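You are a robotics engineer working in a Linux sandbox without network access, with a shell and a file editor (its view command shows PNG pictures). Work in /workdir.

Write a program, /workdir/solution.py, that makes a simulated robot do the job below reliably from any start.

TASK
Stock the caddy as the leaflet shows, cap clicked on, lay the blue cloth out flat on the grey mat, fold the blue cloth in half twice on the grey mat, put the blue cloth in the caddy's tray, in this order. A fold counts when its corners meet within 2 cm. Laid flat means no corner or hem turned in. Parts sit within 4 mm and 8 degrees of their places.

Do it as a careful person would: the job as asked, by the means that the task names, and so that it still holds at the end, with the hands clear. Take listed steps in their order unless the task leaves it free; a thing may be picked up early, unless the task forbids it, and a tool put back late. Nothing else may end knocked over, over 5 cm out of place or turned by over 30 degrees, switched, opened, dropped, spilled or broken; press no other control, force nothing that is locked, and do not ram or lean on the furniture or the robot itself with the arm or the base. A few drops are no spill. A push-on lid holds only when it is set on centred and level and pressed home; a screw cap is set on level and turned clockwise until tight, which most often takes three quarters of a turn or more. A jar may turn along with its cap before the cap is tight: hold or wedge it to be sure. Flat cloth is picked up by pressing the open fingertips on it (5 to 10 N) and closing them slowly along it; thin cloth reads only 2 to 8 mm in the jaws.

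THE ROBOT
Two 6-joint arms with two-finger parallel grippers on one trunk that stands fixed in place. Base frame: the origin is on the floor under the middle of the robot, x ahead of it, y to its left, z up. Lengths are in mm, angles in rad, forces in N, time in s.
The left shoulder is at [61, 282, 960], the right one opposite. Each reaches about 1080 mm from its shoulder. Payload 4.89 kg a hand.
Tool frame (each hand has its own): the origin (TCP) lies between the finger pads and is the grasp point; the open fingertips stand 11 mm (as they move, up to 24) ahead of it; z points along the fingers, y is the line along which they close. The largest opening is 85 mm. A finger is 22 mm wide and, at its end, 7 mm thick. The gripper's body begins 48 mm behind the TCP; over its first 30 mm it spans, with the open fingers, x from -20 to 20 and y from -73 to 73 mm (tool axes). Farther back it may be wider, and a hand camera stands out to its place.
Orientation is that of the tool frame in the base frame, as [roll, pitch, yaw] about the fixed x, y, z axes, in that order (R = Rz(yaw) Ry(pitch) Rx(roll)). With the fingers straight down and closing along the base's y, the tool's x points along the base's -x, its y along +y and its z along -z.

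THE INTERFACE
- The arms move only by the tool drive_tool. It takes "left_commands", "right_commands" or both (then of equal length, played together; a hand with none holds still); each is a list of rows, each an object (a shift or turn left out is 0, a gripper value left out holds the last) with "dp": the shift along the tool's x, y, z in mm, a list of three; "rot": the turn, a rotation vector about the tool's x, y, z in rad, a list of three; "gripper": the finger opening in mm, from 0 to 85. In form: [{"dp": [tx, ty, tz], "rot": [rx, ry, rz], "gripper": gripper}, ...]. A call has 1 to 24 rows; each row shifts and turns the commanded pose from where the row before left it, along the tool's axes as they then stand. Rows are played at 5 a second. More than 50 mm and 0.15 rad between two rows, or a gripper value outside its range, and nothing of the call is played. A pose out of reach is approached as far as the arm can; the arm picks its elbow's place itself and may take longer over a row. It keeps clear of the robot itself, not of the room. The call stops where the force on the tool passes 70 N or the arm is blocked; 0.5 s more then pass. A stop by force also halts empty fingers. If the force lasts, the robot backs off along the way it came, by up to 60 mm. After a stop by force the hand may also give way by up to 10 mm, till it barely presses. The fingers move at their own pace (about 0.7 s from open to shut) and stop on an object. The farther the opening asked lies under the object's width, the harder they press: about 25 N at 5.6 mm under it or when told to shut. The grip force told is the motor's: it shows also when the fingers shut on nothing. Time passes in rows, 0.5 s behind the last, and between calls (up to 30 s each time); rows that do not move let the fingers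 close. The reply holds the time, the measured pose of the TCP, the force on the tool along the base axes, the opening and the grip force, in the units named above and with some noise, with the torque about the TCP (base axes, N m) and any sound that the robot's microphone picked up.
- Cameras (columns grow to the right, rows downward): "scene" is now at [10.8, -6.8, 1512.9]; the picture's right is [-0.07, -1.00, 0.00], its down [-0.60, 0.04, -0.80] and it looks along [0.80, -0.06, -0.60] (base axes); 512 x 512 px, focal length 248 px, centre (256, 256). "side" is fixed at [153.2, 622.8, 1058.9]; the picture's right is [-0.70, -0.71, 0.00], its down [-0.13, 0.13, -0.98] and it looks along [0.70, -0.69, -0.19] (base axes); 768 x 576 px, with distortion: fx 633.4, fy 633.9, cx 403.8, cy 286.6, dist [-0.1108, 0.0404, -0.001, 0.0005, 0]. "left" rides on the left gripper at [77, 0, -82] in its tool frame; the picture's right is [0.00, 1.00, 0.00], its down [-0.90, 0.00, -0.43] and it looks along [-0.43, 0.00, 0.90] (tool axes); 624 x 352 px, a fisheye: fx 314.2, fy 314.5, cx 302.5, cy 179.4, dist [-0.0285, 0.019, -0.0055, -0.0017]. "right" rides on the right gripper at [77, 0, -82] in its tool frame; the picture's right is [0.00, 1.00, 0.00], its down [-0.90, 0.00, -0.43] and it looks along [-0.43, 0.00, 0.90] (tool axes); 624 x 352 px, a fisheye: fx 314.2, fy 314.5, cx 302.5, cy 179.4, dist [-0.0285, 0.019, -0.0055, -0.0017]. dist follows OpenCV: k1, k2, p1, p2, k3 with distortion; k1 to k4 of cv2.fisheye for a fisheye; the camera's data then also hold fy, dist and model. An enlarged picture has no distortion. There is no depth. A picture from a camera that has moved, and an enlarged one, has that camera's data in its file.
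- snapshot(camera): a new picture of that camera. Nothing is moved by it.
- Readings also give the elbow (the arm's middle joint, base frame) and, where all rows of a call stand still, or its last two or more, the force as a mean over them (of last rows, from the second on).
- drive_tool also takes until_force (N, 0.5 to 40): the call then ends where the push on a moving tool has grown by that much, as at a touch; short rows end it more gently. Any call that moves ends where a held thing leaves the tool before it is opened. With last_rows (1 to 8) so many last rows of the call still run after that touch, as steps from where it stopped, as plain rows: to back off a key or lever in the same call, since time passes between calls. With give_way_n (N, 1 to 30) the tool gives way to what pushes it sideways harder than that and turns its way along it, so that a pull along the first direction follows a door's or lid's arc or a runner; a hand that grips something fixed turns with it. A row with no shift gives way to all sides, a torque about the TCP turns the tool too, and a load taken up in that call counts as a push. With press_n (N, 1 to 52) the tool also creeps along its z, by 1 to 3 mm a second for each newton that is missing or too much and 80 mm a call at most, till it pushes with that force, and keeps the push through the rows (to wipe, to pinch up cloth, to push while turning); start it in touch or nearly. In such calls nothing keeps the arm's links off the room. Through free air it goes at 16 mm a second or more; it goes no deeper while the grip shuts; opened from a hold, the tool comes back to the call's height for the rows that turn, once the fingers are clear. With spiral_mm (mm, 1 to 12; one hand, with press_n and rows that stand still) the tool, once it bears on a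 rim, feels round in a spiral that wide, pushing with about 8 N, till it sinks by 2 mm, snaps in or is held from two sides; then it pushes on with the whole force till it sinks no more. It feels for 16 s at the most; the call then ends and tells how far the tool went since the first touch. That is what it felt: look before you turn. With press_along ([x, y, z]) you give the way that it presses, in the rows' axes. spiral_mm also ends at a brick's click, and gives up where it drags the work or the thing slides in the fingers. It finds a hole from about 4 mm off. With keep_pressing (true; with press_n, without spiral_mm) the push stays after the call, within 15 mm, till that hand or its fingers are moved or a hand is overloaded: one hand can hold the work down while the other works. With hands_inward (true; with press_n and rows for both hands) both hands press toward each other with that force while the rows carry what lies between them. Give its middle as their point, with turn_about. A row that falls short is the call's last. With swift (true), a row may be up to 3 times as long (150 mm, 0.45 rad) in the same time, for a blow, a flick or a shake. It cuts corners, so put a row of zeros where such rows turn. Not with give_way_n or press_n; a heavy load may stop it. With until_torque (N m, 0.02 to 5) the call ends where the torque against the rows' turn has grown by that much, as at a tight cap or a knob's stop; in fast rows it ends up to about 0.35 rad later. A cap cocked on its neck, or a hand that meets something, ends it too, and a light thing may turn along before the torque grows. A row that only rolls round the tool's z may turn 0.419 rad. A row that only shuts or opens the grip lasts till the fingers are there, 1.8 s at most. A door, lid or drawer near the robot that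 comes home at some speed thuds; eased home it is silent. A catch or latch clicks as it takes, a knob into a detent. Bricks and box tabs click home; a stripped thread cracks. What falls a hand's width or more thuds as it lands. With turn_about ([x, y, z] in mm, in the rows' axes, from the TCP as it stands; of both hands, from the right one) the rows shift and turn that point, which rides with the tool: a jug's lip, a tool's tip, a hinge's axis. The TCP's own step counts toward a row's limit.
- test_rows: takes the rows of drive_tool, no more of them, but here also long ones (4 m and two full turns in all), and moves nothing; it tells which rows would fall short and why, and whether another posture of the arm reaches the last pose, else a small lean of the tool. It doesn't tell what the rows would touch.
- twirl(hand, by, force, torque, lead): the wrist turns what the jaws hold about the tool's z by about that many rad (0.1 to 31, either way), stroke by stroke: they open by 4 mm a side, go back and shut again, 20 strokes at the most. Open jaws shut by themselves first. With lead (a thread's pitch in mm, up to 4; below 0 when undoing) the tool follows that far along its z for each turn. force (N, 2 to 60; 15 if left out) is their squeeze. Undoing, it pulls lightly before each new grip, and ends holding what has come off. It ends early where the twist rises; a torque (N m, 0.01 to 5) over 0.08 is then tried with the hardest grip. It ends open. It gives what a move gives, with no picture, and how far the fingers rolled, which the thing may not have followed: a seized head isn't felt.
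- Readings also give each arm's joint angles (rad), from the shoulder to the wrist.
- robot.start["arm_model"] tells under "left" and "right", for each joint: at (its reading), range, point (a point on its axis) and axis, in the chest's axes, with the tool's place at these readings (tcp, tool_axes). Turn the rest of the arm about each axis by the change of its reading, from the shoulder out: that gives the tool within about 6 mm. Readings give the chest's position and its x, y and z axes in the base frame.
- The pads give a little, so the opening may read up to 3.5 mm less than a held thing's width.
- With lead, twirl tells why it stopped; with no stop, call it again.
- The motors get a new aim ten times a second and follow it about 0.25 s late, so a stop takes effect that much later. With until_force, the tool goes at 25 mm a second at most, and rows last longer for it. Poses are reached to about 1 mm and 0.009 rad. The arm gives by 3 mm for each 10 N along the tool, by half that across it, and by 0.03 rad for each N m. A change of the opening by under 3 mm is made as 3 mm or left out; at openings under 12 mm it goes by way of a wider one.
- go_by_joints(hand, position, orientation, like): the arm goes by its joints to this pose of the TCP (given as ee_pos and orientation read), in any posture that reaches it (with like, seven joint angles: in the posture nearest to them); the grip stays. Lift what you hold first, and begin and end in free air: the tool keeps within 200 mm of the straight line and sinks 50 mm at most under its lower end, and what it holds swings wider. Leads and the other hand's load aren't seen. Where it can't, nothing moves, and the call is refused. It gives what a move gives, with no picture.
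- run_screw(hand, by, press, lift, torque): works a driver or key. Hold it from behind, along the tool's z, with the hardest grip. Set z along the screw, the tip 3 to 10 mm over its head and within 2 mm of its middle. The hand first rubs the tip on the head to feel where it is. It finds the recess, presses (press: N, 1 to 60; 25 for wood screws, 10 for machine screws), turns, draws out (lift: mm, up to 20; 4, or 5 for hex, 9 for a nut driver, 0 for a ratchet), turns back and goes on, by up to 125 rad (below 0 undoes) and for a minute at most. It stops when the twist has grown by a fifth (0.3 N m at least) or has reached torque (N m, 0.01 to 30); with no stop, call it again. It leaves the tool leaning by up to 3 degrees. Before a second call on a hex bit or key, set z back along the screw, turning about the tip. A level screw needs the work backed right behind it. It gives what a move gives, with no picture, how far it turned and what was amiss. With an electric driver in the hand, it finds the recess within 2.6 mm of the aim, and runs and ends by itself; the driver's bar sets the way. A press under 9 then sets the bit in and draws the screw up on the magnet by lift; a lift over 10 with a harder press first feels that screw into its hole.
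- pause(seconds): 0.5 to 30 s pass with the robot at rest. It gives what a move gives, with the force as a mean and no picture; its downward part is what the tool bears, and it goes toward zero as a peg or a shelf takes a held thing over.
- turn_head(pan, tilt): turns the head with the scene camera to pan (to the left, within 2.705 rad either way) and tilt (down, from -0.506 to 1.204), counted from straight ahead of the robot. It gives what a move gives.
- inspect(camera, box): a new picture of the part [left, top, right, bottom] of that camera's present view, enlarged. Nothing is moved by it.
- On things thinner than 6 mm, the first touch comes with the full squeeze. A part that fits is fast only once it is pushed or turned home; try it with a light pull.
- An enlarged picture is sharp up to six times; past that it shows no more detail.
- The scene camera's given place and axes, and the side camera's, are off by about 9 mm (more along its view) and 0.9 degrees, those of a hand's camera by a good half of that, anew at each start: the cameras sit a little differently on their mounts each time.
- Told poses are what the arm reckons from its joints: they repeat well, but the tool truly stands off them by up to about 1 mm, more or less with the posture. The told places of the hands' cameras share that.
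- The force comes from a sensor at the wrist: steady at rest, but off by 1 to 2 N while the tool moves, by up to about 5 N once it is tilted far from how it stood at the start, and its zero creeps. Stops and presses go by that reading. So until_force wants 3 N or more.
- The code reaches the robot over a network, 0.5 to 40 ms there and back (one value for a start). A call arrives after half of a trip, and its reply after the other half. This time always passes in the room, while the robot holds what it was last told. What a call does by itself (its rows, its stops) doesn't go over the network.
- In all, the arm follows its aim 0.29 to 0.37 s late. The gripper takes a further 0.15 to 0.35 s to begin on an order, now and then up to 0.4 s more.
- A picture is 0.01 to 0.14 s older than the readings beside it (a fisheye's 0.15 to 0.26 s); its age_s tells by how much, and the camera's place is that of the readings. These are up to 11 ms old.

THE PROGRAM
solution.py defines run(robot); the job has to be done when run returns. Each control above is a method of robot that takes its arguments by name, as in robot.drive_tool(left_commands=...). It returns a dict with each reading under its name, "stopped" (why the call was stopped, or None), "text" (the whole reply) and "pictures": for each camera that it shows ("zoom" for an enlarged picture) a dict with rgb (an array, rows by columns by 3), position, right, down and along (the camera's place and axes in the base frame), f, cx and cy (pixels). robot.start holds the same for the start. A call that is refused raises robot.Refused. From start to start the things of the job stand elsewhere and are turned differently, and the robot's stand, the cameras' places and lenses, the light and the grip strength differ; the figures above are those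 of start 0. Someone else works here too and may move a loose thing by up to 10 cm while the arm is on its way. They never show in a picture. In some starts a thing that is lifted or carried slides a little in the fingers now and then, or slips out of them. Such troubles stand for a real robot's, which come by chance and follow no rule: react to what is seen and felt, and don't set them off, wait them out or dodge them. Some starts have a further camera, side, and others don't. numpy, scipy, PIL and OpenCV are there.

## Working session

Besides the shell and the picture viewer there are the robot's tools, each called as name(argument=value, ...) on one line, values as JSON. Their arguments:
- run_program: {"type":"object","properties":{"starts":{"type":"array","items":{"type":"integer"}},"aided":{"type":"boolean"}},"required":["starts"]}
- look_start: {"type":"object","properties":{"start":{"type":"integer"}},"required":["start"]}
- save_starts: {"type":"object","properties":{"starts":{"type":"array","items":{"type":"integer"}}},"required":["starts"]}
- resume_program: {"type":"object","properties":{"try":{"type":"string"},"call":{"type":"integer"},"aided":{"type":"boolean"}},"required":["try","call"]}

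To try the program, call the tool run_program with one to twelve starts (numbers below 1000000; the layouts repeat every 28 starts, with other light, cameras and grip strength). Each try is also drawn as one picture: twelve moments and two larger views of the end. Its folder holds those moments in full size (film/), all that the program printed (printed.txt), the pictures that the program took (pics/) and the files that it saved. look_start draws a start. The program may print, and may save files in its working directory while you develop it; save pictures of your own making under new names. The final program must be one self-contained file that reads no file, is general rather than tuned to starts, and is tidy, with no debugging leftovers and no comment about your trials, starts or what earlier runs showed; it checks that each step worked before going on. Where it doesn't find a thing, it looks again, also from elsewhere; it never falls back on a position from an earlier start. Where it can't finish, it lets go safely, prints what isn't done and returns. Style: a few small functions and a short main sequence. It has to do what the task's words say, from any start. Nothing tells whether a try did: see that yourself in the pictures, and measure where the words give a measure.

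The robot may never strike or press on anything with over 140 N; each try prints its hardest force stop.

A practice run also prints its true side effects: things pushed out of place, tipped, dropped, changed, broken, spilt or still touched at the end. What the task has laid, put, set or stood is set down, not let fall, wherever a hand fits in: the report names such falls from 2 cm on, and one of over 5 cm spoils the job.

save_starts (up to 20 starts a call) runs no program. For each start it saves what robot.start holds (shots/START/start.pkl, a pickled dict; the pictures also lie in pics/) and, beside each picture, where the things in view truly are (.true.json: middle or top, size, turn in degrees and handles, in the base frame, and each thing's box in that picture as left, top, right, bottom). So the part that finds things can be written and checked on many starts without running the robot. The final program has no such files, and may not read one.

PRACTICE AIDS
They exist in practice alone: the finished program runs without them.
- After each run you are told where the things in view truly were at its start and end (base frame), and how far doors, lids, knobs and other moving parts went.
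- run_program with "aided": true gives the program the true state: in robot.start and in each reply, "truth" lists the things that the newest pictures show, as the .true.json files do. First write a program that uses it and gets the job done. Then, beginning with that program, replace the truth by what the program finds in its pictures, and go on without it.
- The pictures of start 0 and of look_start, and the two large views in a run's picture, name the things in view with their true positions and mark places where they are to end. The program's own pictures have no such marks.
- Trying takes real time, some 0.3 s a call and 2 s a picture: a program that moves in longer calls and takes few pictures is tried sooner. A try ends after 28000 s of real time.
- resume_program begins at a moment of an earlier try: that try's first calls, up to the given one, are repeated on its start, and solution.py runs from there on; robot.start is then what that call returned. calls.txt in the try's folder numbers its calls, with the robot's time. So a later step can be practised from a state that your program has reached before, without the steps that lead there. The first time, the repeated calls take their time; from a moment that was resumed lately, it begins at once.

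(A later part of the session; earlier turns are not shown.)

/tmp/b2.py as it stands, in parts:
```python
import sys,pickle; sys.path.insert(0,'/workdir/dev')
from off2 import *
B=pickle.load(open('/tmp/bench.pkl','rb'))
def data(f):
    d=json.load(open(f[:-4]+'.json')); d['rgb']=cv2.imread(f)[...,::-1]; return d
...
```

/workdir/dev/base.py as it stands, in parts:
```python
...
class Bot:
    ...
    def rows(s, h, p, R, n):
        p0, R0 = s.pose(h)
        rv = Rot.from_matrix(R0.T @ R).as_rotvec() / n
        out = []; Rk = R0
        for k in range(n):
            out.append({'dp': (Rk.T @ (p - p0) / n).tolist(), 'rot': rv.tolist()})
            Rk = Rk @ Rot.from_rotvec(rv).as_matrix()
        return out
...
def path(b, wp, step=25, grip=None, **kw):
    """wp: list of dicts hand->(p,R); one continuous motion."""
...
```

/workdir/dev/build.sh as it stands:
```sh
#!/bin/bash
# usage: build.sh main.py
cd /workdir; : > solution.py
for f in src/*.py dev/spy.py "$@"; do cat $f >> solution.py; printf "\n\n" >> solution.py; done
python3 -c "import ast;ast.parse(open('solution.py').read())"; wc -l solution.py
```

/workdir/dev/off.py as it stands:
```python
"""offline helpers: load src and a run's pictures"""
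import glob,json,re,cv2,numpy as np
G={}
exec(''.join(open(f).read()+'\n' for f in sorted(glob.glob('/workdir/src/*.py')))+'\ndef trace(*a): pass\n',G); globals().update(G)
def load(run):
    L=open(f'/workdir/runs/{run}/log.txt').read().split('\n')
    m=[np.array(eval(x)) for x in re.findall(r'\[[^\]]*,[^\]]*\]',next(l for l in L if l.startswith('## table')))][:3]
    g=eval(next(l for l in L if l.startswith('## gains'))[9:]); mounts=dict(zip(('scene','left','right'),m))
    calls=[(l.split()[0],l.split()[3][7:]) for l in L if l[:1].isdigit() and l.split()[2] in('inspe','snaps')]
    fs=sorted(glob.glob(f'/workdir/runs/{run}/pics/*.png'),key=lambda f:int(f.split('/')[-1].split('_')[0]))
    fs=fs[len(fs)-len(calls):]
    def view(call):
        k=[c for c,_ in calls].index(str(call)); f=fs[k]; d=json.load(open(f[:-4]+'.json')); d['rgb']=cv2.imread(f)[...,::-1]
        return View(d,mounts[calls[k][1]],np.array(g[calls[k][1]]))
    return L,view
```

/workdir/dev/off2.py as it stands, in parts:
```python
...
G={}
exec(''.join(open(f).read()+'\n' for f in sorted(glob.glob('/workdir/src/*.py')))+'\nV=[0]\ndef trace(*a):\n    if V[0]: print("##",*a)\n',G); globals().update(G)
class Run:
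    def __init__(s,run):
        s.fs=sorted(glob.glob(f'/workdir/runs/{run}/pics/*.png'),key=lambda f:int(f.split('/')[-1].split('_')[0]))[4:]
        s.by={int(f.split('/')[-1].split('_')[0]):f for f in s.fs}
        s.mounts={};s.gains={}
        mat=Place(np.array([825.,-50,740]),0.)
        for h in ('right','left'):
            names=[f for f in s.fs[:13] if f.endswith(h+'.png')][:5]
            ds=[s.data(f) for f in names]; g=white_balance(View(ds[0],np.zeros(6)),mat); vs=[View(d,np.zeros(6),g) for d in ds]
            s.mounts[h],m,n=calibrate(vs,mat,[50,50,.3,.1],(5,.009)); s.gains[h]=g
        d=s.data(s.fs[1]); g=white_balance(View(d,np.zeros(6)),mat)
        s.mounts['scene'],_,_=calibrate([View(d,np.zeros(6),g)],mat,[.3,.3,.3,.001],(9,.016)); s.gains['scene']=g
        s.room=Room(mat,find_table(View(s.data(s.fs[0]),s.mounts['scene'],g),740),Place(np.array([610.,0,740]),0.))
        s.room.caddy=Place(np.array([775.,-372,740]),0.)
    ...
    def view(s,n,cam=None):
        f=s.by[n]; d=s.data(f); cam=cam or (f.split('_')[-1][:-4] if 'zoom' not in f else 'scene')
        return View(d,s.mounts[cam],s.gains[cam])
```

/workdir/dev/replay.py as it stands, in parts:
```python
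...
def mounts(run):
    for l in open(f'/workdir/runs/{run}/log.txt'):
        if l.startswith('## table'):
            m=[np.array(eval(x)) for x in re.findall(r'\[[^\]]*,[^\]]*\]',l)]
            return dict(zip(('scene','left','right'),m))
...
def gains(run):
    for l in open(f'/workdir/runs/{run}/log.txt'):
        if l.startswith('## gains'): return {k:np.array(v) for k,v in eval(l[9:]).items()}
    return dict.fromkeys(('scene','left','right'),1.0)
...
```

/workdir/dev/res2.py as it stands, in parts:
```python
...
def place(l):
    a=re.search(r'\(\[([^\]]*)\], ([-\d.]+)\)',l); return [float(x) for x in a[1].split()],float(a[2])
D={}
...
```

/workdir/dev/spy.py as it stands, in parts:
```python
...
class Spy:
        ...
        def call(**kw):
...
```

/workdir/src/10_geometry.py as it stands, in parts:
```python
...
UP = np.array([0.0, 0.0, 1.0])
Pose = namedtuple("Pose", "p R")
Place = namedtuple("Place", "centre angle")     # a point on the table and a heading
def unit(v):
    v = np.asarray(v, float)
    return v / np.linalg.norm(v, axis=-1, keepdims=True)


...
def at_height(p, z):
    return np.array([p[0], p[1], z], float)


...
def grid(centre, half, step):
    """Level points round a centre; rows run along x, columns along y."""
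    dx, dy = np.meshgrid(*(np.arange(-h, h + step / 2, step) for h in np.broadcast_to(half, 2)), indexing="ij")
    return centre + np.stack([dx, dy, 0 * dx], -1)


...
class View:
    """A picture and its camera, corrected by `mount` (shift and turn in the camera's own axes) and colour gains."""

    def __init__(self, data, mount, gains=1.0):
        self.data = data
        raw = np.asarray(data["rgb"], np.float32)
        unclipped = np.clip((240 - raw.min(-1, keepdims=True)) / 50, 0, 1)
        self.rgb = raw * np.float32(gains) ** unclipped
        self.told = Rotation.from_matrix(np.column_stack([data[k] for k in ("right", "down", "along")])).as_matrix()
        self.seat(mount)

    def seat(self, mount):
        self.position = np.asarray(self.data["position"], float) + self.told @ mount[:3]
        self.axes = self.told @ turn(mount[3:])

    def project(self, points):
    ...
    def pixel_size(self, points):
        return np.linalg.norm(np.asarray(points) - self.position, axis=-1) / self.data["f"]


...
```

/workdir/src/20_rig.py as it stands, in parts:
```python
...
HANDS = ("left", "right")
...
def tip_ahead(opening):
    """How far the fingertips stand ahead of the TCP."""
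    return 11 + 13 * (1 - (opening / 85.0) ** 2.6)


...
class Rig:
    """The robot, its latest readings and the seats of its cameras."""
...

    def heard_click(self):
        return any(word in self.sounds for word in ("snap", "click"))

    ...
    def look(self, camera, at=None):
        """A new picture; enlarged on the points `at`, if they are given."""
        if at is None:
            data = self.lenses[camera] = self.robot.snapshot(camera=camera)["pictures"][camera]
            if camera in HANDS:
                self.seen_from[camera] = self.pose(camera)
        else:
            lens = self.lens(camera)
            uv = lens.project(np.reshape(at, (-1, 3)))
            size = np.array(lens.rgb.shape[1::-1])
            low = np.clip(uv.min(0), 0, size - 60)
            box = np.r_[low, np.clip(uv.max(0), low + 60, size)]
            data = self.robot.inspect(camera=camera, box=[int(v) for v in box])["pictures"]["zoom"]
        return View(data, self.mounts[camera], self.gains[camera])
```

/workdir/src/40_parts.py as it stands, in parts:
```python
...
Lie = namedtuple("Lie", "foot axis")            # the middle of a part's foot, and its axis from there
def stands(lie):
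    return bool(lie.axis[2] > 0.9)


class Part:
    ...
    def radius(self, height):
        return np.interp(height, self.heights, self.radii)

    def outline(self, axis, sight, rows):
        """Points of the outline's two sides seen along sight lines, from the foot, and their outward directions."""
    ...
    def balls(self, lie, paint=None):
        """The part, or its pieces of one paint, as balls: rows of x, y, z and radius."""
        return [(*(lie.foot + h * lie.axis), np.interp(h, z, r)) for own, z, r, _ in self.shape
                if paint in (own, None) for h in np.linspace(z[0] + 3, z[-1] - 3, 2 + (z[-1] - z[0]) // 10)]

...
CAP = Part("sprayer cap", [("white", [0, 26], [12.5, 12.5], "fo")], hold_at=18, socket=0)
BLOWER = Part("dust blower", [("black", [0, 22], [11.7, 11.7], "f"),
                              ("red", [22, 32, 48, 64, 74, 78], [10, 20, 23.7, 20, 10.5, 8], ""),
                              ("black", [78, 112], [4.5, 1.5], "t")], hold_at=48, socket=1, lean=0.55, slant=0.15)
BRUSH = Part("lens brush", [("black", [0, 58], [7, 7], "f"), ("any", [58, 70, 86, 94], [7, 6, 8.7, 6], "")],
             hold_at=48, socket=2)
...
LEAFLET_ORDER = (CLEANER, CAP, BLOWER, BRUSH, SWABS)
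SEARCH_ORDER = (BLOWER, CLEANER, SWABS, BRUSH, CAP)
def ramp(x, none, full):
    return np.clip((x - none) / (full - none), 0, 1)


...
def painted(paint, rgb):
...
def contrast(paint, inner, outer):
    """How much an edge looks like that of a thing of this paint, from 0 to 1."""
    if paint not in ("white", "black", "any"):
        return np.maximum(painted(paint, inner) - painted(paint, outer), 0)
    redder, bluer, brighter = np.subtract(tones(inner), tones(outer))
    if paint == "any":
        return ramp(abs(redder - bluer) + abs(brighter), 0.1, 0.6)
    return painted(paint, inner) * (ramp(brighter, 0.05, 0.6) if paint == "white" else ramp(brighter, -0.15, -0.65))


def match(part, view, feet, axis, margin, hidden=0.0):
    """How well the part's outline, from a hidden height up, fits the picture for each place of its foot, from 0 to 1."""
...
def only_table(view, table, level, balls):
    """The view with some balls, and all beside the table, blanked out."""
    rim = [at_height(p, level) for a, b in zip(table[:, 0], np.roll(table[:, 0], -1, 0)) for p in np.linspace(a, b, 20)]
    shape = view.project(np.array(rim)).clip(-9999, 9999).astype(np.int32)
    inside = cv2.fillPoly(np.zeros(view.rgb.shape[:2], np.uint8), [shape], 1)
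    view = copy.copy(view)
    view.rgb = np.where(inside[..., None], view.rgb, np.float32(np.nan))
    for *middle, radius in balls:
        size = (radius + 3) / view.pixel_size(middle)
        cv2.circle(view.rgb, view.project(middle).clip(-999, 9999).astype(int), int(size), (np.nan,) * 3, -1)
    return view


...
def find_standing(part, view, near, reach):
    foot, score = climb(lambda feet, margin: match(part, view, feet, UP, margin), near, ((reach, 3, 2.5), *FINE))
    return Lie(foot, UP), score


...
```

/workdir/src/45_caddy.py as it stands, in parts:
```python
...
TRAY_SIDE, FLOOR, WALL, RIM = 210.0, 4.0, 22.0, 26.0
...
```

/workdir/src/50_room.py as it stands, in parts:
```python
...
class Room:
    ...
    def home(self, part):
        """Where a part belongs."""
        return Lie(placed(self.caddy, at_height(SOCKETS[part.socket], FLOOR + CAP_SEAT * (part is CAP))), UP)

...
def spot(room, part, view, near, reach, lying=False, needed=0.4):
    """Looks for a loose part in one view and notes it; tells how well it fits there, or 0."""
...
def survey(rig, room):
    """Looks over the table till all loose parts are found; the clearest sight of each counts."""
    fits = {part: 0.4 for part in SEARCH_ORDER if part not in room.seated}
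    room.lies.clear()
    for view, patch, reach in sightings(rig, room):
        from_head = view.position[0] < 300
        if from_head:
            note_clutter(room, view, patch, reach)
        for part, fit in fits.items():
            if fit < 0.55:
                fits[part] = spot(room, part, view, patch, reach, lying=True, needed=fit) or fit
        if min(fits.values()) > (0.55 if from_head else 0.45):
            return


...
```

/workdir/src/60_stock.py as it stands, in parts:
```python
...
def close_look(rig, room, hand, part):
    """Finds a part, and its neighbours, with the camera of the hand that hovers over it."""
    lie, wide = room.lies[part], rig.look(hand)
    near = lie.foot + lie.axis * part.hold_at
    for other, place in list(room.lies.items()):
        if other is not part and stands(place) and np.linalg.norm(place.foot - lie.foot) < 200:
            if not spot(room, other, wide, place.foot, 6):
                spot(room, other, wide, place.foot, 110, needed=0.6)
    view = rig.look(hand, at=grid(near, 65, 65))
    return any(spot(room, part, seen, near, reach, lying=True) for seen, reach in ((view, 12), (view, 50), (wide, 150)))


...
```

View /tmp/a.png

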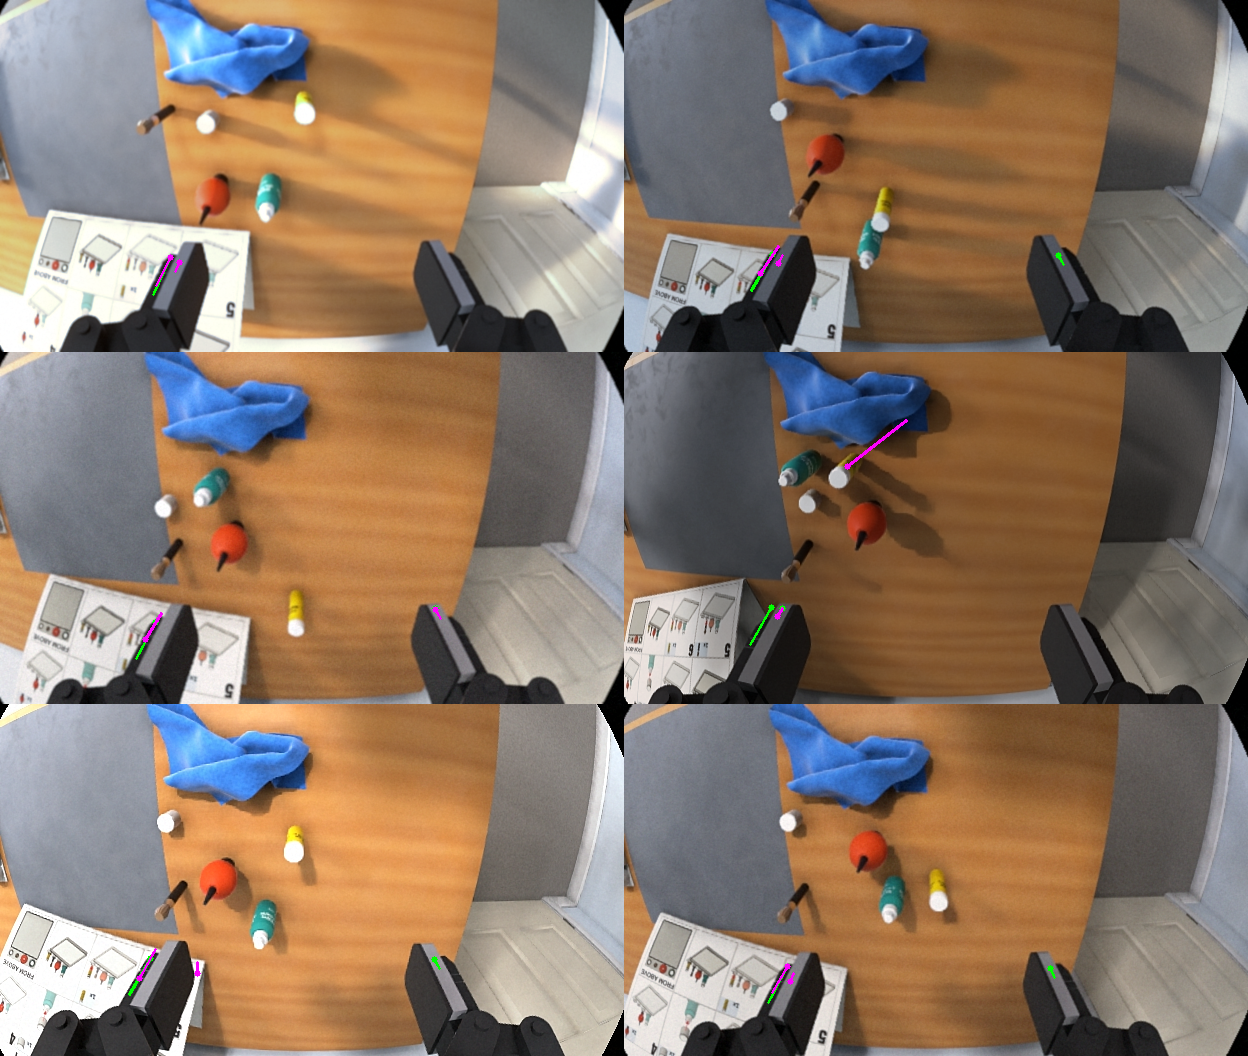

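```bash
cd /workdir; cp -r src dev/old092; cat dev/ed.py; python3 - <<'EOF'
import sys; sys.path.insert(0,'/workdir/dev')
def sub(f,a,b):
    p='/workdir/src/'+f; s=open(p).read(); assert s.count(a)==1,(f,a,s.count(a)); open(p,'w').write(s.replace(a,b))
sub('10_geometry.py','''    """A picture and its camera, corrected by `mount` (shift and turn in the camera's own axes) and colour gains."""

    def __init__(self, data, mount, gains=1.0):
        self.data = data
''','''    """A picture and its camera, corrected by `mount` (shift and turn in the camera's own axes) and colour gains.
    `fingers` are balls for the robot's own fingers in the picture."""

    def __init__(self, data, mount, gains, fingers=()):
        self.data, self.fingers = data, fingers
''')
sub('20_rig.py','''    def heard_click(self):''','''    def fingers(self, hand):
        """A hand's fingers as balls: rows of x, y, z and radius."""
        pose, width = self.pose(hand), self.width(hand)
        return [(*(pose.p + pose.R @ [x, side * (width / 2 + 6), tip_ahead(width) - back]), 5)
                for x in (-7, 0, 7) for side in (-1, 1) for back in range(4, 60, 6)]

    def heard_click(self):''')
sub('20_rig.py','''["pictures"]["zoom"]
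        return View(data, self.mounts[camera], self.gains[camera])''','''["pictures"]["zoom"]
        return View(data, self.mounts[camera], self.gains[camera], self.fingers(camera) if camera in HANDS else ())''')
sub('40_parts.py','''    return painted(paint, inner) * (ramp(brighter, 0.05, 0.6) if paint == "white" else ramp(brighter, -0.15, -0.65))
''','''    if paint == "black":
        return painted(paint, inner) * ramp(brighter, -0.15, -0.65)
    paler = painted(paint, inner) - painted(paint, outer)
    return np.maximum(painted(paint, inner) * ramp(brighter, 0.05, 0.6), paler * ramp(brighter, -0.3, 0))
''')
sub('40_parts.py','''"""The view with some balls, and all beside the table, blanked out."""''','''"""The view with some balls, the robot's fingers and all beside the table blanked out."""''')
sub('40_parts.py','''for *middle, radius in balls:''','''for *middle, radius in (*balls, *view.fingers):''')
EOF
cat >> dev/off2.py <<'EOF'
def fingers_of(view,width):
    """finger balls from a hand view's own camera"""
    C=np.column_stack([[0,1,0],unit([-0.90,0,-0.43]),unit([-0.43,0,0.90])]); R=view.told@C.T; p=np.array(view.data['position'])-R@[77,0,-82]
    class H:
        def pose(s,h): return Pose(p,R)
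        def width(s,h): return width
    view.fingers=Rig.fingers(H(),'left'); return view
EOF
sed -i 's/View(ds\[0\],np.zeros(6))/View(ds[0],np.zeros(6),1.)/; s/View(d,np.zeros(6)),mat/View(d,np.zeros(6),1.),mat/' dev/off2.py
cat > /tmp/b3.py <<'EOF'
exec(open('/tmp/b2.py').read().split('old=G')[0])
mat=Place(np.array([825.,-50,740]),0.)
ims=[]
for name in list(B):
    b=B[name]; room=Room(mat,b['table'],None); room.caddy=Place(np.array([775.,-372,740]),0.)
    if len(b['views'])<4: continue
    f,cam=b['views'][3]; v=fingers_of(View(data(f),b['mounts'][cam],b['gains'][cam]),85); im=np.clip(np.nan_to_num(only_table(v,room.table,740,[]).rgb,nan=200),0,255).astype(np.uint8)[...,::-1].copy()
    for p in SEARCH_ORDER: room.lies[p]=Lie(at_height(b['truth'][p.name],740),UP)
    out=name
    for p in (BRUSH,CAP):
        w=only_table(v,room.table,740,room.balls(but=p,paint=p.body)+p.balls(room.lies[p]))
        for fn,c in ((find_standing,(0,255,0)),(find_lying,(255,0,255))):
            l,s=fn(p,w,mat.centre+[40,400,0],270); out+=f' {s:.2f}'
            a,e=v.project(np.array([l.foot,l.foot+l.axis*p.height])).astype(int); cv2.line(im,a,e,c,2); cv2.circle(im,a,3,c,-1)
    ims.append(im); print(out)
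cv2.imwrite('/tmp/a.png',np.vstack([np.hstack(ims[i:i+2]) for i in range(0,6,2)]))
EOF
python3 /tmp/b3.py
```

```text
def sub(f,a,b,n=1):
    f='/workdir/src/'+f if '/' not in f else f
    s=open(f).read(); assert s.count(a)==n,(f,a,s.count(a)); open(f,'w').write(s.replace(a,b))
def cut(f,a,b,new):
    f='/workdir/src/'+f if '/' not in f else f
    s=open(f).read(); i=s.index(a); j=s.index(b,i) if b else len(s); open(f,'w').write(s[:i]+new+s[j:])
092_start1014 0.18 0.30 0.24 0.33
089_start115 0.27 0.48 0.32 0.32
088_start402 0.27 0.21 0.28 0.30
088_start111 0.29 0.29 0.16 0.23
087_start276 0.26 0.27 0.30 0.34
075_start110 0.27 0.27 0.31 0.31
```

View /tmp/a.png

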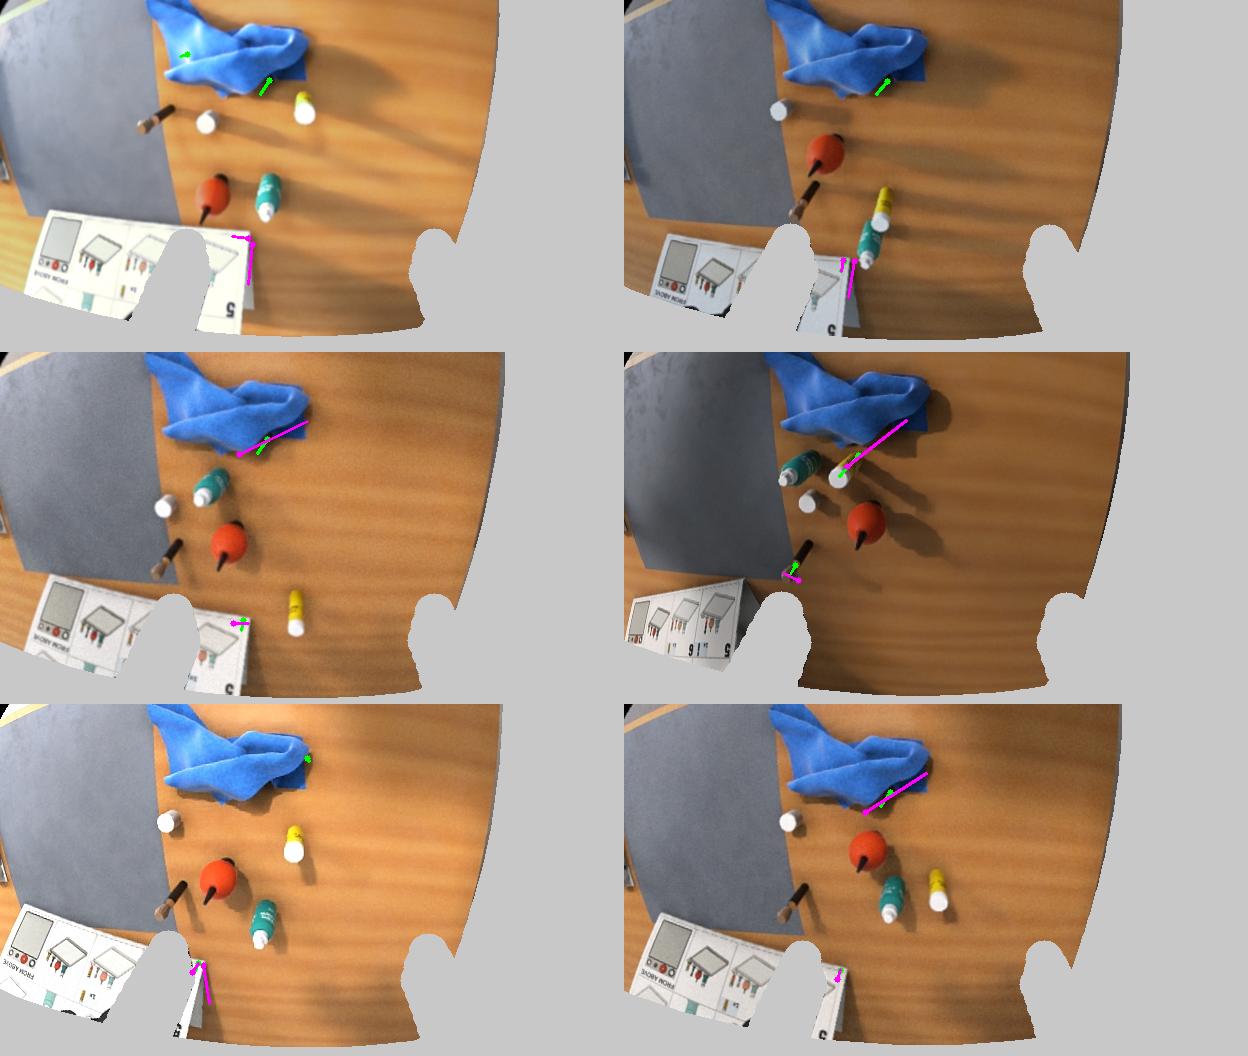

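```bash
cd /workdir; python3 - <<'EOF'
import sys; sys.path.insert(0,'/workdir/dev')
from ed import *
sub('50_room.py','''    """Looks over the table till all loose parts are found; the clearest sight of each counts."""
''','''    """Looks over the table till all loose parts are found; the clearest sight of each counts. From afar, a tall part
    that stands looks much like one that lies along the line of sight; it is taken to stand."""
''')
sub('50_room.py','''            if fit < 0.55:
                fits[part] = spot(room, part, view, patch, reach, lying=True, needed=fit) or fit
''','''            fit = fit < 0.55 and spot(room, part, view, patch, reach, lying=True, needed=fit)
            if fit:
                fits[part] = fit
                if part is not CAP and not stands(room.lies[part]):
                    spot(room, part, view, room.lies[part].foot, 30, needed=max(0.5, fit - 0.2))
''')
EOF
cat > /tmp/b4.py <<'EOF'
import sys; sys.path.insert(0,'/workdir/dev')
from off2 import *
import off
P={p.name:p for p in SEARCH_ORDER}
mat=Place(np.array([825.,-50,740]),0.)
for d in sorted(glob.glob('/workdir/runs/08[89]_*'))[int(sys.argv[1])::2]:
    run=os.path.basename(d) if 0 else d.split('/')[-1]
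    L,view=off.load(run); r=Run(run); room=r.room; w={}; call=None; out=[]; T={}
    for i,l in enumerate(L):
        if l.startswith('      T '): T[l[8:l.index('[[')-1]]=eval(l[l.index('[['):])
        if l[:1].isdigit():
            for h,x in re.findall(r' ([lr])\[[^\]]*\] F\[[^\]]*\] w([\d.]+)',l): w[h]=float(x)
            t=l.split()
            if t[2] in('inspe','snaps'): call=(t[0],t[2],t[3][7:])
        if l.startswith('## spot') and call:
            name=l[8:l.index(' Lie')]; part=P[name]; a=[np.array([float(x) for x in s.split(',')]) for s in re.findall(r'\[([^\]]*)\]',l)]; sc=float(l.split()[-1])
            lying=name in T and T[name][1]>45
            if call[1]=='inspe' and call[2]!='scene' and sc>.4:
                v=view(call[0]); v=View(v.data,r.mounts[call[2]]*0+np.r_[(v.position-v.data['position'])@v.told,Rotation.from_matrix(v.told.T@v.axes).as_rotvec()],r.gains[call[2]])
                wide=[x for x in L[:i] if 'snaps' in x][-1].split()[0]
                v.fingers=fingers_of(view(wide),w[call[2][0]]).fingers
                room.lies={part:Lie(a[0],a[1])}; s=spot(room,part,v,a[0]+a[1]*part.hold_at,12,lying=True); n=room.lies[part]
                out.append(f'{name[-3:]}{"L" if lying else ""} {sc:.2f}>{s:.2f}'+(f' d{np.linalg.norm(n.foot-a[0]):.1f}' if np.linalg.norm(n.foot-a[0])>.9 else ''))
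            elif call[2]=='scene' and lying and sc>.4:
                v=view(call[0]); foot=at_height(a[0],740)
                out.append(f'[far {name[-3:]} {"lying" if a[1][2]<.9 else "stand"} {sc:.2f} rival {find_standing(part,v,foot,30)[1]:.2f}]')
    print(run[9:],*out,sep=' | ',flush=True)
EOF
(OMP_NUM_THREADS=1 python3 /tmp/b4.py 0 > /tmp/o0 2>&1 & OMP_NUM_THREADS=1 python3 /tmp/b4.py 1 > /tmp/o1 2>&1; wait); cat /tmp/o0 /tmp/o1
```

```text
Traceback (most recent call last):
  File "/tmp/b4.py", line 16, in <module>
    name=l[8:l.index(' Lie')]; part=P[name]; a=[np.array([float(x) for x in s.split(',')]) for s in re.findall(r'\[([^\]]*)\]',l)]; sc=float(l.split()[-1])
             ~~~~~~~^^^^^^^^
ValueError: substring not found
Traceback (most recent call last):
  File "/tmp/b4.py", line 16, in <module>
    name=l[8:l.index(' Lie')]; part=P[name]; a=[np.array([float(x) for x in s.split(',')]) for s in re.findall(r'\[([^\]]*)\]',l)]; sc=float(l.split()[-1])
             ~~~~~~~^^^^^^^^
ValueError: substring not found
```

```bash
cd /workdir; grep -m3 "## spot" runs/089_start115/log.txt; sed -i "s/name=l\[8:l.index(' Lie')\]/name=l[8:l.index(' (')]/; s/for x in s.split(',')\]) for s in re.findall/for x in s.split()]) for s in re.findall/" /tmp/b4.py; (OMP_NUM_THREADS=1 python3 /tmp/b4.py 0 > /tmp/o0 2>&1 & OMP_NUM_THREADS=1 python3 /tmp/b4.py 1 > /tmp/o1 2>&1; wait); cat /tmp/o0 /tmp/o1
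```

```text
## spot dust blower ([864.02 225.5  756.55], [0.96 0.26 0.15]) 0.665
## spot screen cleaner ([1021.37  275.53  739.97], [0. 0. 1.]) 0.711
## spot swab tube ([957.37 296.78 739.97], [0. 0. 1.]) 0.545
104 | ner 0.46>0.47 | ner 0.61>0.61 | cap 0.82>0.89 | cap 0.89>0.89 | cap 0.89>0.89 | wer 0.76>0.76 | wer 0.71>0.71 | ush 0.71>0.71 | ush 0.71>0.71 | ube 0.84>0.85 | ube 0.81>0.81
111 | ner 0.53>0.53 | ner 0.58>0.59 | cap 0.79>0.80 | cap 0.89>0.89 | wer 0.66>0.65 | wer 0.70>0.69 | ush 0.92>0.91 | ush 0.47>0.47 | ube 0.77>0.77 | ube 0.78>0.77
120 | ner 0.66>0.66 | ner 0.68>0.68 | ner 0.72>0.72 | cap 0.83>0.89 | cap 0.89>0.89 | wer 0.68>0.68 | wer 0.76>0.76 | ube 0.79>0.79 | ushL 0.46>0.52 d86.0 | ushL 0.55>0.76 d14.2 | ushL 0.78>0.78 | ushL 0.81>0.75 d2.3 | [far ush lying 0.90 rival 0.10] | ushL 0.81>0.80 | ush 0.72>0.72 | ube 0.79>0.79
400 | ner 0.65>0.66 | ner 0.70>0.71 | cap 0.72>0.75 | cap 0.88>0.88 | wer 0.72>0.71 | ube 0.81>0.81 | wer 0.83>0.79 | wer 0.66>0.68 | wer 0.70>0.70 | wer 0.68>0.69 | [far wer lying 0.62 rival 0.06] | werL 0.45>0.83 d6.4 | wer 0.69>0.69 | [far wer lying 0.40 rival 0.06] | werL 0.85>0.90 d5.3 | wer 0.67>0.68
402 | ner 0.60>0.51 d1.0 | ner 0.63>0.63 | cap 0.86>0.88 | cap 0.90>0.89 | wer 0.74>0.74 | wer 0.76>0.76 | ush 0.84>0.84 | ush 0.66>0.65 | ube 0.86>0.88 | ube 0.81>0.81
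404 | ner 0.64>0.67 | ner 0.67>0.67 | cap 0.87>0.90 | [far cap lying 0.85 rival 0.25] | capL 0.83>0.86 | cap 0.91>0.91 | wer 0.70>0.69 | wer 0.74>0.74 | [far wer lying 0.71 rival 0.07] | werL 0.85>0.93 d4.8 | wer 0.76>0.75 | ush 0.72>0.72 | ush 0.72>0.73 | ube 0.81>0.80 | ube 0.78>0.78 | [far ube lying 0.54 rival 0.10] | [far ube lying 0.55 rival 0.10] | [far ube lying 0.55 rival 0.10] | [far ube lying 0.54 rival 0.10] | [far ube lying 0.54 rival 0.10] | [far ube lying 0.54 rival 0.10] | [far ube lying 0.54 rival 0.10] | [far ube lying 0.55 rival 0.10] | [far ube lying 0.55 rival 0.10] | [far ube lying 0.55 rival 0.10] | [far ube lying 0.55 rival 0.10] | [far ube lying 0.54 rival 0.10] | [far ube lying 0.55 rival 0.10]
106 | ner 0.77>0.76 | ner 0.68>0.67 | cap 0.86>0.87 | cap 0.88>0.88 | wer 0.68>0.65 | wer 0.73>0.70 d1.0 | ush 0.66>0.66 | ush 0.68>0.67 | ube 0.81>0.81 | ube 0.80>0.81
120 | ner 0.67>0.66 | ner 0.68>0.67 | cap 0.83>0.90 | cap 0.89>0.90 | wer 0.67>0.67 | wer 0.78>0.77 | ube 0.80>0.79 | ushL 0.47>0.47 | ushL 0.58>0.58 | ushL 0.68>0.95 d11.4 | ushL 0.78>0.75 | [far ush lying 0.87 rival 0.10] | ushL 0.74>0.74 | ush 0.68>0.67 | ube 0.79>0.79
400 | ner 0.63>0.65 | ner 0.68>0.68 | cap 0.72>0.77 d1.1 | cap 0.88>0.88 | ube 0.81>0.81 | wer 0.80>0.81 | wer 0.68>0.67 | ush 0.64>0.64 | ush 0.48>0.48 | ube 0.80>0.80
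406 | ner 0.69>0.69 | ner 0.72>0.72 | cap 0.83>0.89 | cap 0.85>0.86 | wer 0.60>0.61 | wer 0.63>0.63 | ush 0.84>0.84 | ush 0.67>0.67 | ube 0.78>0.79 | ube 0.81>0.81
408 | ner 0.59>0.59 | ner 0.64>0.64 | cap 0.83>0.88 | cap 0.86>0.86 | wer 0.67>0.66 | wer 0.73>0.74 | ush 0.87>0.87 | ush 0.69>0.69 | ube 0.79>0.79 | ube 0.81>0.80
410 | ner 0.62>0.61 d1.0 | ner 0.69>0.69 d1.0 | cap 0.81>0.88 d1.0 | cap 0.90>0.90 d1.0 | wer 0.76>0.72 d1.4 | [far wer lying 0.77 rival 0.14] | werL 0.88>0.88 d1.0 | wer 0.75>0.73 d1.1 | ush 0.88>0.88 d1.1 | ush 0.66>0.65 d1.2
106 | ner 0.78>0.78 | ner 0.67>0.66 | cap 0.86>0.87 | cap 0.88>0.88 | wer 0.66>0.63 | wer 0.73>0.71 | wer 0.73>0.73 | werL 0.43>0.63 d6.3 | wer 0.72>0.70 | [far wer lying 0.40 rival 0.05] | werL 0.43>0.66 d6.0 | wer 0.72>0.72 | wer 0.71>0.65 | wer 0.73>0.73 | wer 0.74>0.73 | wer 0.73>0.72 | wer 0.73>0.73
115 | ner 0.72>0.71 | ner 0.72>0.71 | cap 0.84>0.89 | cap 0.85>0.85 | wer 0.67>0.67 | wer 0.73>0.73 | wer 0.73>0.73 | wer 0.73>0.72 | [far wer lying 0.63 rival 0.03] | werL 0.83>0.86 d4.8 | wer 0.72>0.71 | wer 0.73>0.73 | wer 0.73>0.73 | wer 0.74>0.74 | [far wer lying 0.76 rival 0.08] | werL 0.83>0.92 d4.7 | wer 0.73>0.74 | wer 0.72>0.72 | wer 0.72>0.73 | wer 0.74>0.74
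266 | ner 0.59>0.60 | ner 0.68>0.67 | cap 0.83>0.88 | cap 0.91>0.91 | wer 0.72>0.71 | wer 0.75>0.74 | ush 0.90>0.91 | ush 0.68>0.67 | ush 0.67>0.67 | ube 0.79>0.79 | ube 0.78>0.78
401 | ner 0.41>0.44 d1.1 | ner 0.68>0.69 | cap 0.87>0.90 | cap 0.89>0.89 | wer 0.72>0.74 | wer 0.76>0.76 | wer 0.75>0.75 | ush 0.86>0.86 | ush 0.68>0.68 | ube 0.79>0.79 | ube 0.78>0.78
403 | ner 0.82>0.82 | ner 0.66>0.66 | cap 0.71>0.78 | cap 0.91>0.91 | cap 0.91>0.90 | wer 0.71>0.70 | wer 0.67>0.66 | ush 0.76>0.75 | ush 0.71>0.71 | ube 0.84>0.85 | ube 0.81>0.81
405 | ner 0.63>0.64 | ner 0.70>0.69 | cap 0.84>0.91 | cap 0.91>0.92 | cap 0.92>0.91 | wer 0.77>0.77 | wer 0.75>0.75 | ush 0.94>0.96 d1.8 | ush 0.67>0.67 | ube 0.84>0.85 | ube 0.78>0.79
115 | ner 0.73>0.74 | ner 0.73>0.73 | cap 0.83>0.89 | cap 0.85>0.85 | [far ush lying 0.78 rival 0.16] | wer 0.68>0.68 | wer 0.72>0.74 | ushL 0.71>0.73 d1.3 | ushL 0.91>0.91 | ushL 0.72>0.72 | ushL 0.93>0.93 | [far ush lying 0.85 rival 0.15] | ushL 0.86>0.86 | ush 0.65>0.65 | ube 0.83>0.85 | ube 0.81>0.81
266 | ner 0.59>0.60 d0.9 | ner 0.68>0.67 | ner 0.63>0.66 | cap 0.82>0.89 | cap 0.90>0.90 | wer 0.73>0.72 | wer 0.76>0.75 | ush 0.91>0.91 | ush 0.69>0.68 | ube 0.79>0.79 | ube 0.78>0.79
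404 | ner 0.65>0.69 | ner 0.68>0.68 | cap 0.87>0.90 | cap 0.89>0.89 | wer 0.52>0.51 | wer 0.76>0.76 | ush 0.71>0.71 | ush 0.69>0.70
407 | ner 0.63>0.65 | ner 0.73>0.72 | cap 0.87>0.90 | cap 0.90>0.90 | wer 0.70>0.69 d1.2 | wer 0.76>0.75 | ush 0.87>0.87 | ush 0.71>0.71 | ube 0.81>0.81 | ube 0.81>0.81
409 | ner 0.64>0.64 | ner 0.72>0.73 | cap 0.87>0.90 | cap 0.90>0.90 | wer 0.69>0.69 | wer 0.77>0.77 | ush 0.80>0.81 | ush 0.71>0.71 | ube 0.81>0.81 | ube 0.79>0.79
411 | ner 0.66>0.67 | ner 0.68>0.67 | cap 0.84>0.90 | cap 0.91>0.91 | wer 0.66>0.66 d0.9 | wer 0.72>0.72 | ush 0.93>0.92 | ush 0.69>0.69 | ube 0.86>0.88 d1.2 | ube 0.78>0.78
```

```bash
cd /workdir; cat > /tmp/b5.py <<'EOF'
import sys; sys.path.insert(0,'/workdir/dev')
from off2 import *
import off
P={p.name:p for p in SEARCH_ORDER}; ims=[]
for d in sorted(glob.glob('/workdir/runs/08[0789]_*')):
    run=d.split('/')[-1]
    try: L,view=off.load(run)
    except Exception: continue
    call=None;T={}
    for i,l in enumerate(L):
        if l.startswith('      T '): T[l[8:l.index('[[')-1]]=eval(l[l.index('[['):])
        if l[:1].isdigit():
            t=l.split()
            if t[2] in('inspe','snaps'): call=(t[0],t[2],t[3][7:])
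        if l.startswith('## spot') and call and call[1]=='inspe' and call[2]!='scene':
            name=l[8:l.index(' (')]; part=P[name]; a=[np.array([float(x) for x in s.split()]) for s in re.findall(r'\[([^\]]*)\]',l)]; sc=float(l.split()[-1])
            if sc<.54 and T[name][1]<10 and np.linalg.norm(np.array(T[name][0])[:2]-a[0][:2])<8:
                v=view(call[0]); im=np.clip(v.rgb,0,255).astype(np.uint8)[...,::-1].copy()
                pts,_=part.outline(a[1],unit(a[0]+a[1]*part.height/2-v.position)[None],slice(None))
                for q in v.project(pts+a[0]).reshape(-1,2): cv2.circle(im,q.astype(int),2,(0,0,255),-1)
                im=cv2.resize(im,(330,330)); cv2.putText(im,f'{run} {sc:.2f}',(5,15),0,.5,(0,255,255),1); ims.append(im)
print(len(ims)); ims=ims[:12]
while len(ims)%4: ims.append(ims[0]*0)
cv2.imwrite('/tmp/a.png',np.vstack([np.hstack(ims[i:i+4]) for i in range(0,len(ims),4)]))
EOF
python3 /tmp/b5.py
```

```text
Traceback (most recent call last):
  File "/tmp/b5.py", line 17, in <module>
    if sc<.54 and T[name][1]<10 and np.linalg.norm(np.array(T[name][0])[:2]-a[0][:2])<8:
                  ~^^^^^^
KeyError: 'screen cleaner'
```

View /tmp/a.png

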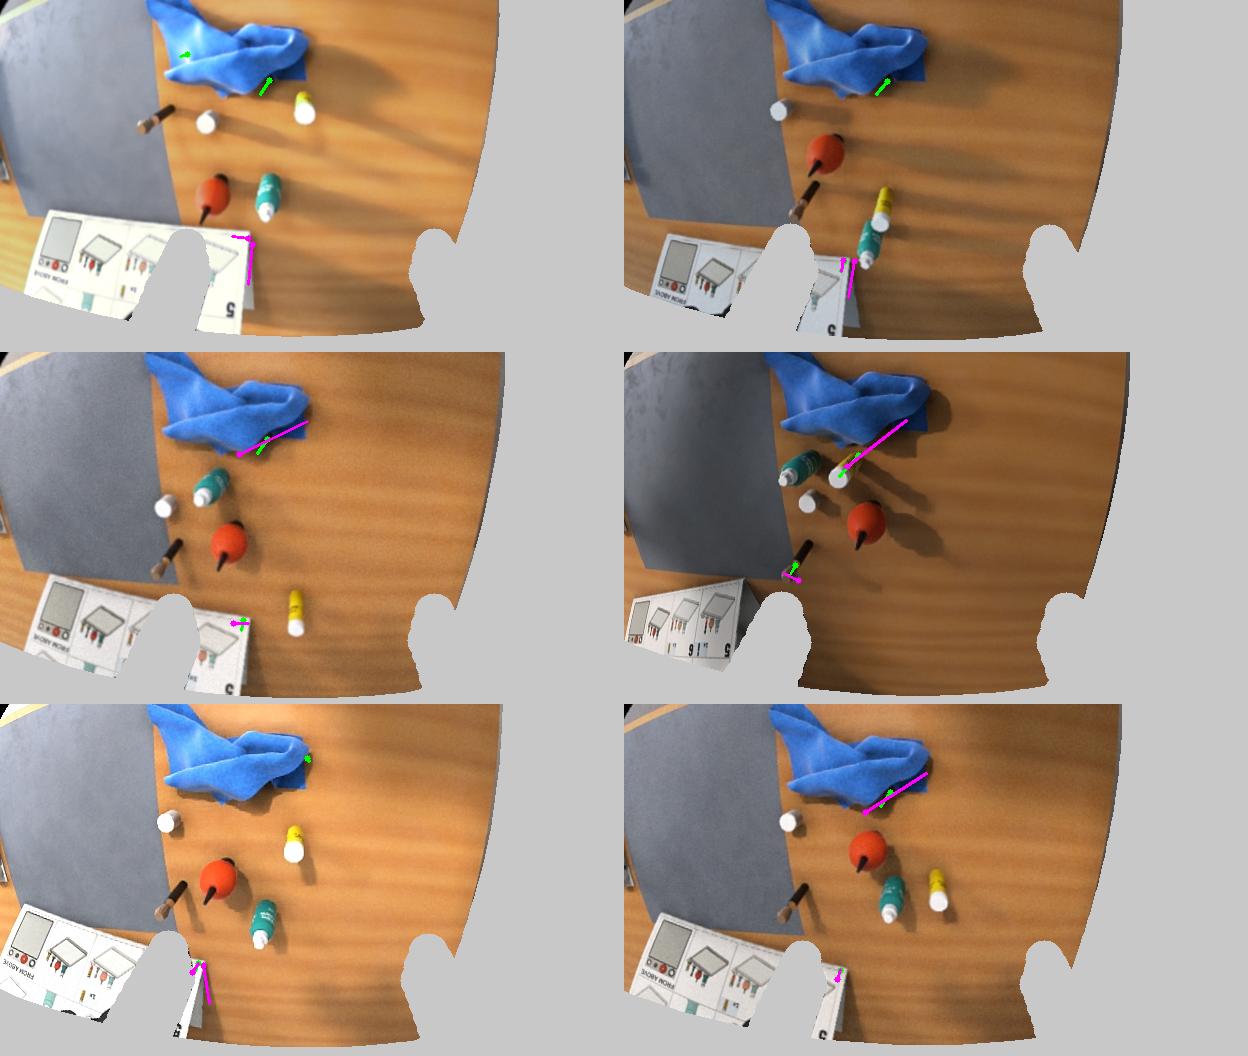

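```bash
cd /workdir; sed -i "s/if sc<.54 and T\[name\]\[1\]<10 and np.linalg.norm(np.array(T\[name\]\[0\])\[:2\]-a\[0\]\[:2\])<8:/if .25<sc<.54 and a[1][2]>.9:/" /tmp/b5.py; python3 /tmp/b5.py
```

```text
9
```

View /tmp/a.png

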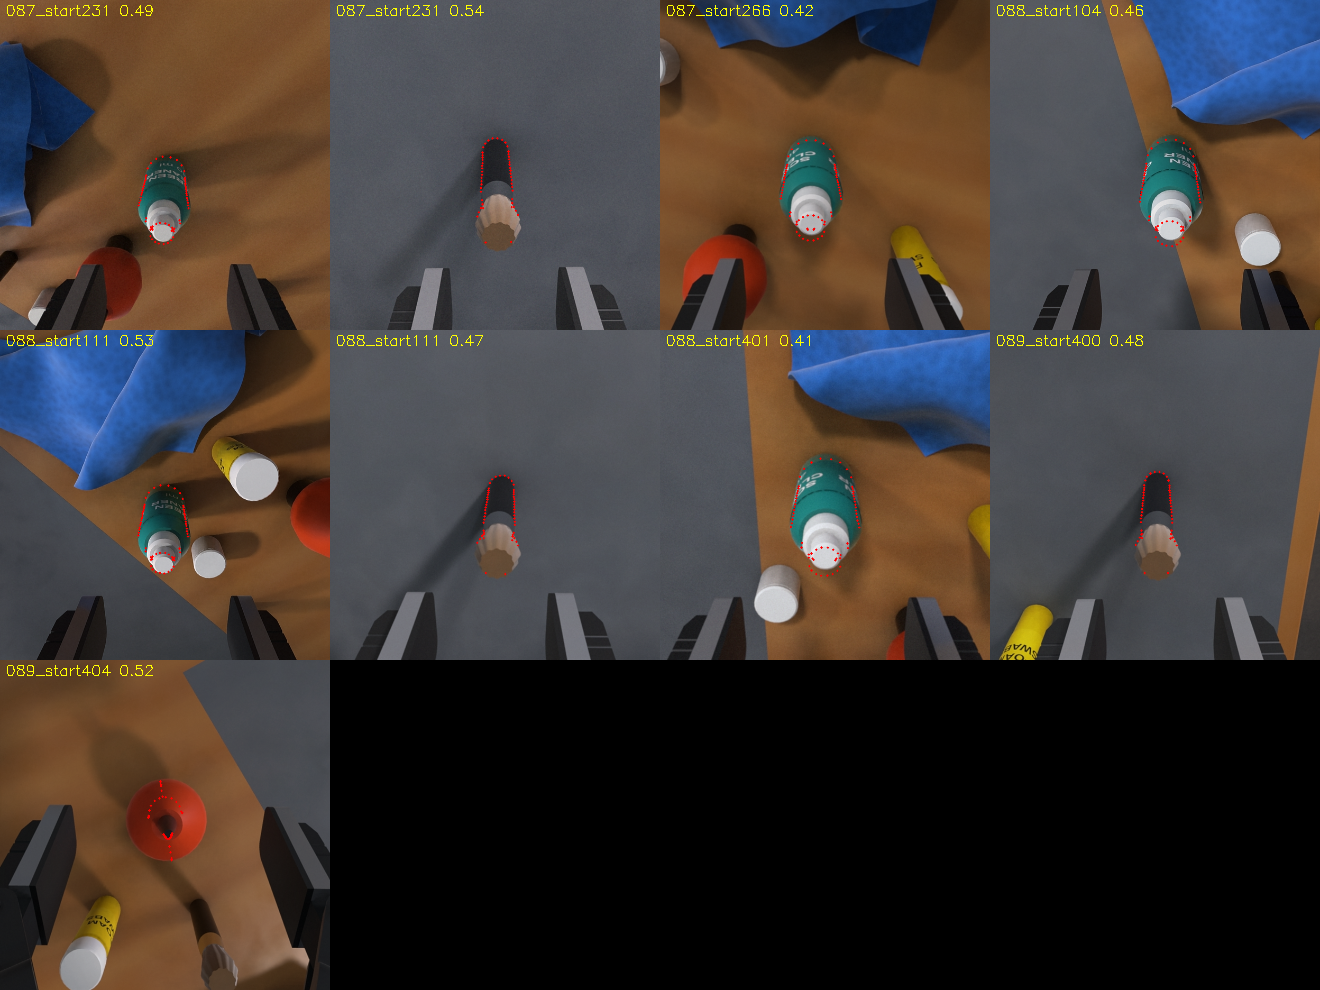

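```bash
cd /workdir; python3 - <<'EOF'
import sys; sys.path.insert(0,'/workdir/dev')
from ed import *
sub('60_stock.py','''    return any(spot(room, part, seen, near, reach, lying=True) for seen, reach in ((view, 12), (view, 50), (wide, 150)))
''','''    return any(spot(room, part, seen, near, reach, lying=True, needed=needed)
               for seen, reach, needed in ((view, 12, 0.4), (view, 50, 0.4), (wide, 150, 0.4), (view, 12, 0.28)))
''')
EOF
cat > /tmp/b6.py <<'EOF'
import sys; sys.path.insert(0,'/workdir/dev')
from off2 import *
lo={p:[] for p in LEAFLET_ORDER}
for d in sorted(glob.glob('/workdir/runs/092_*')):
    r=Run(d.split('/')[-1]); room=r.room; rows=[]
    for n in sorted(r.by):
        dd=json.load(open(r.by[n][:-4]+'.json'))
        if 'zoom' not in r.by[n] or dd['position'][0]>300: continue
        v=r.view(n); uv=v.project(room.home(BLOWER).foot+40*UP)/v.rgb.shape[1::-1]
        if abs(uv-.5).max()>.45 or v.pixel_size(room.caddy.centre)>.85: continue
        rows.append(' '.join(f"{match(p,v,grid(room.home(p).foot,6,1).reshape(-1,3),UP,1.5,hidden=RIM*(p is not CAP)).max():.2f}"[1:] for p in LEAFLET_ORDER))
    print(d[-4:],' | '.join(rows[:6]))
EOF
python3 /tmp/b6.py
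```

```text
1008 .77 .16 .00 .07 .00 | .37 .86 .00 .07 .00 | .38 .86 .92 .07 .00 | .33 .86 .95 .90 .00 | .27 .86 .92 .93 .82 | .38 .86 .94 .92 .82
1009 .80 .17 .00 .07 .00 | .38 .85 .00 .07 .00 | .41 .86 .99 .07 .00 | .38 .86 .98 .91 .00 | .29 .86 .96 .89 .82 | .39 .87 .95 .94 .83
1010 .81 .16 .00 .06 .00 | .42 .86 .00 .07 .00 | .42 .86 .97 .07 .00 | .41 .86 .96 .92 .00 | .34 .86 .95 .93 .82 | .43 .86 .97 .94 .83
1011 .83 .16 .00 .07 .00 | .41 .86 .00 .07 .00 | .41 .86 .90 .07 .00 | .41 .86 .91 .96 .00 | .34 .86 .92 .96 .00 | .35 .86 .92 .92 .00
1012 .77 .17 .00 .07 .00 | .37 .85 .00 .07 .00 | .38 .85 .81 .08 .00 | .36 .85 .82 .08 .00 | .36 .85 .81 .08 .00 | .36 .86 .83 .93 .00
1013 .79 .15 .00 .07 .00 | .39 .86 .00 .07 .00 | .40 .86 .97 .07 .00 | .40 .86 .98 .91 .00 | .33 .86 .97 .90 .82 | .41 .87 .95 .92 .83
1014 .82 .16 .00 .06 .00
1015 .80 .15 .00 .07 .00 | .41 .85 .00 .07 .00 | .39 .85 .96 .07 .00 | .41 .85 .96 .94 .00 | .21 .85 .96 .94 .83 | .40 .85 .95 .94 .83
1016 .82 .15 .00 .06 .00 | .41 .85 .00 .06 .00 | .42 .85 .83 .07 .00 | .41 .86 .85 .92 .00 | .18 .85 .84 .91 .82 | .41 .85 .85 .92 .82
1017 .83 .16 .00 .06 .00 | .40 .85 .00 .06 .00 | .41 .85 .96 .06 .00 | .39 .85 .73 .91 .00 | .29 .84 .71 .92 .58 | .39 .85 .71 .93 .53
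1018 .79 .16 .00 .06 .00 | .38 .86 .00 .07 .00 | .39 .85 .98 .07 .00 | .39 .86 .96 .94 .00 | .33 .85 .96 .92 .82 | .41 .86 .97 .95 .82
1019 .77 .17 .00 .07 .00 | .39 .85 .00 .07 .00 | .39 .85 .78 .08 .00 | .38 .86 .81 .93 .00 | .34 .86 .80 .95 .83 | .40 .85 .79 .88 .82
```

```bash
cd /workdir; bash dev/final.sh; bash dev/build.sh
```

```text
1842 lines; longest 142
1913 solution.py
```

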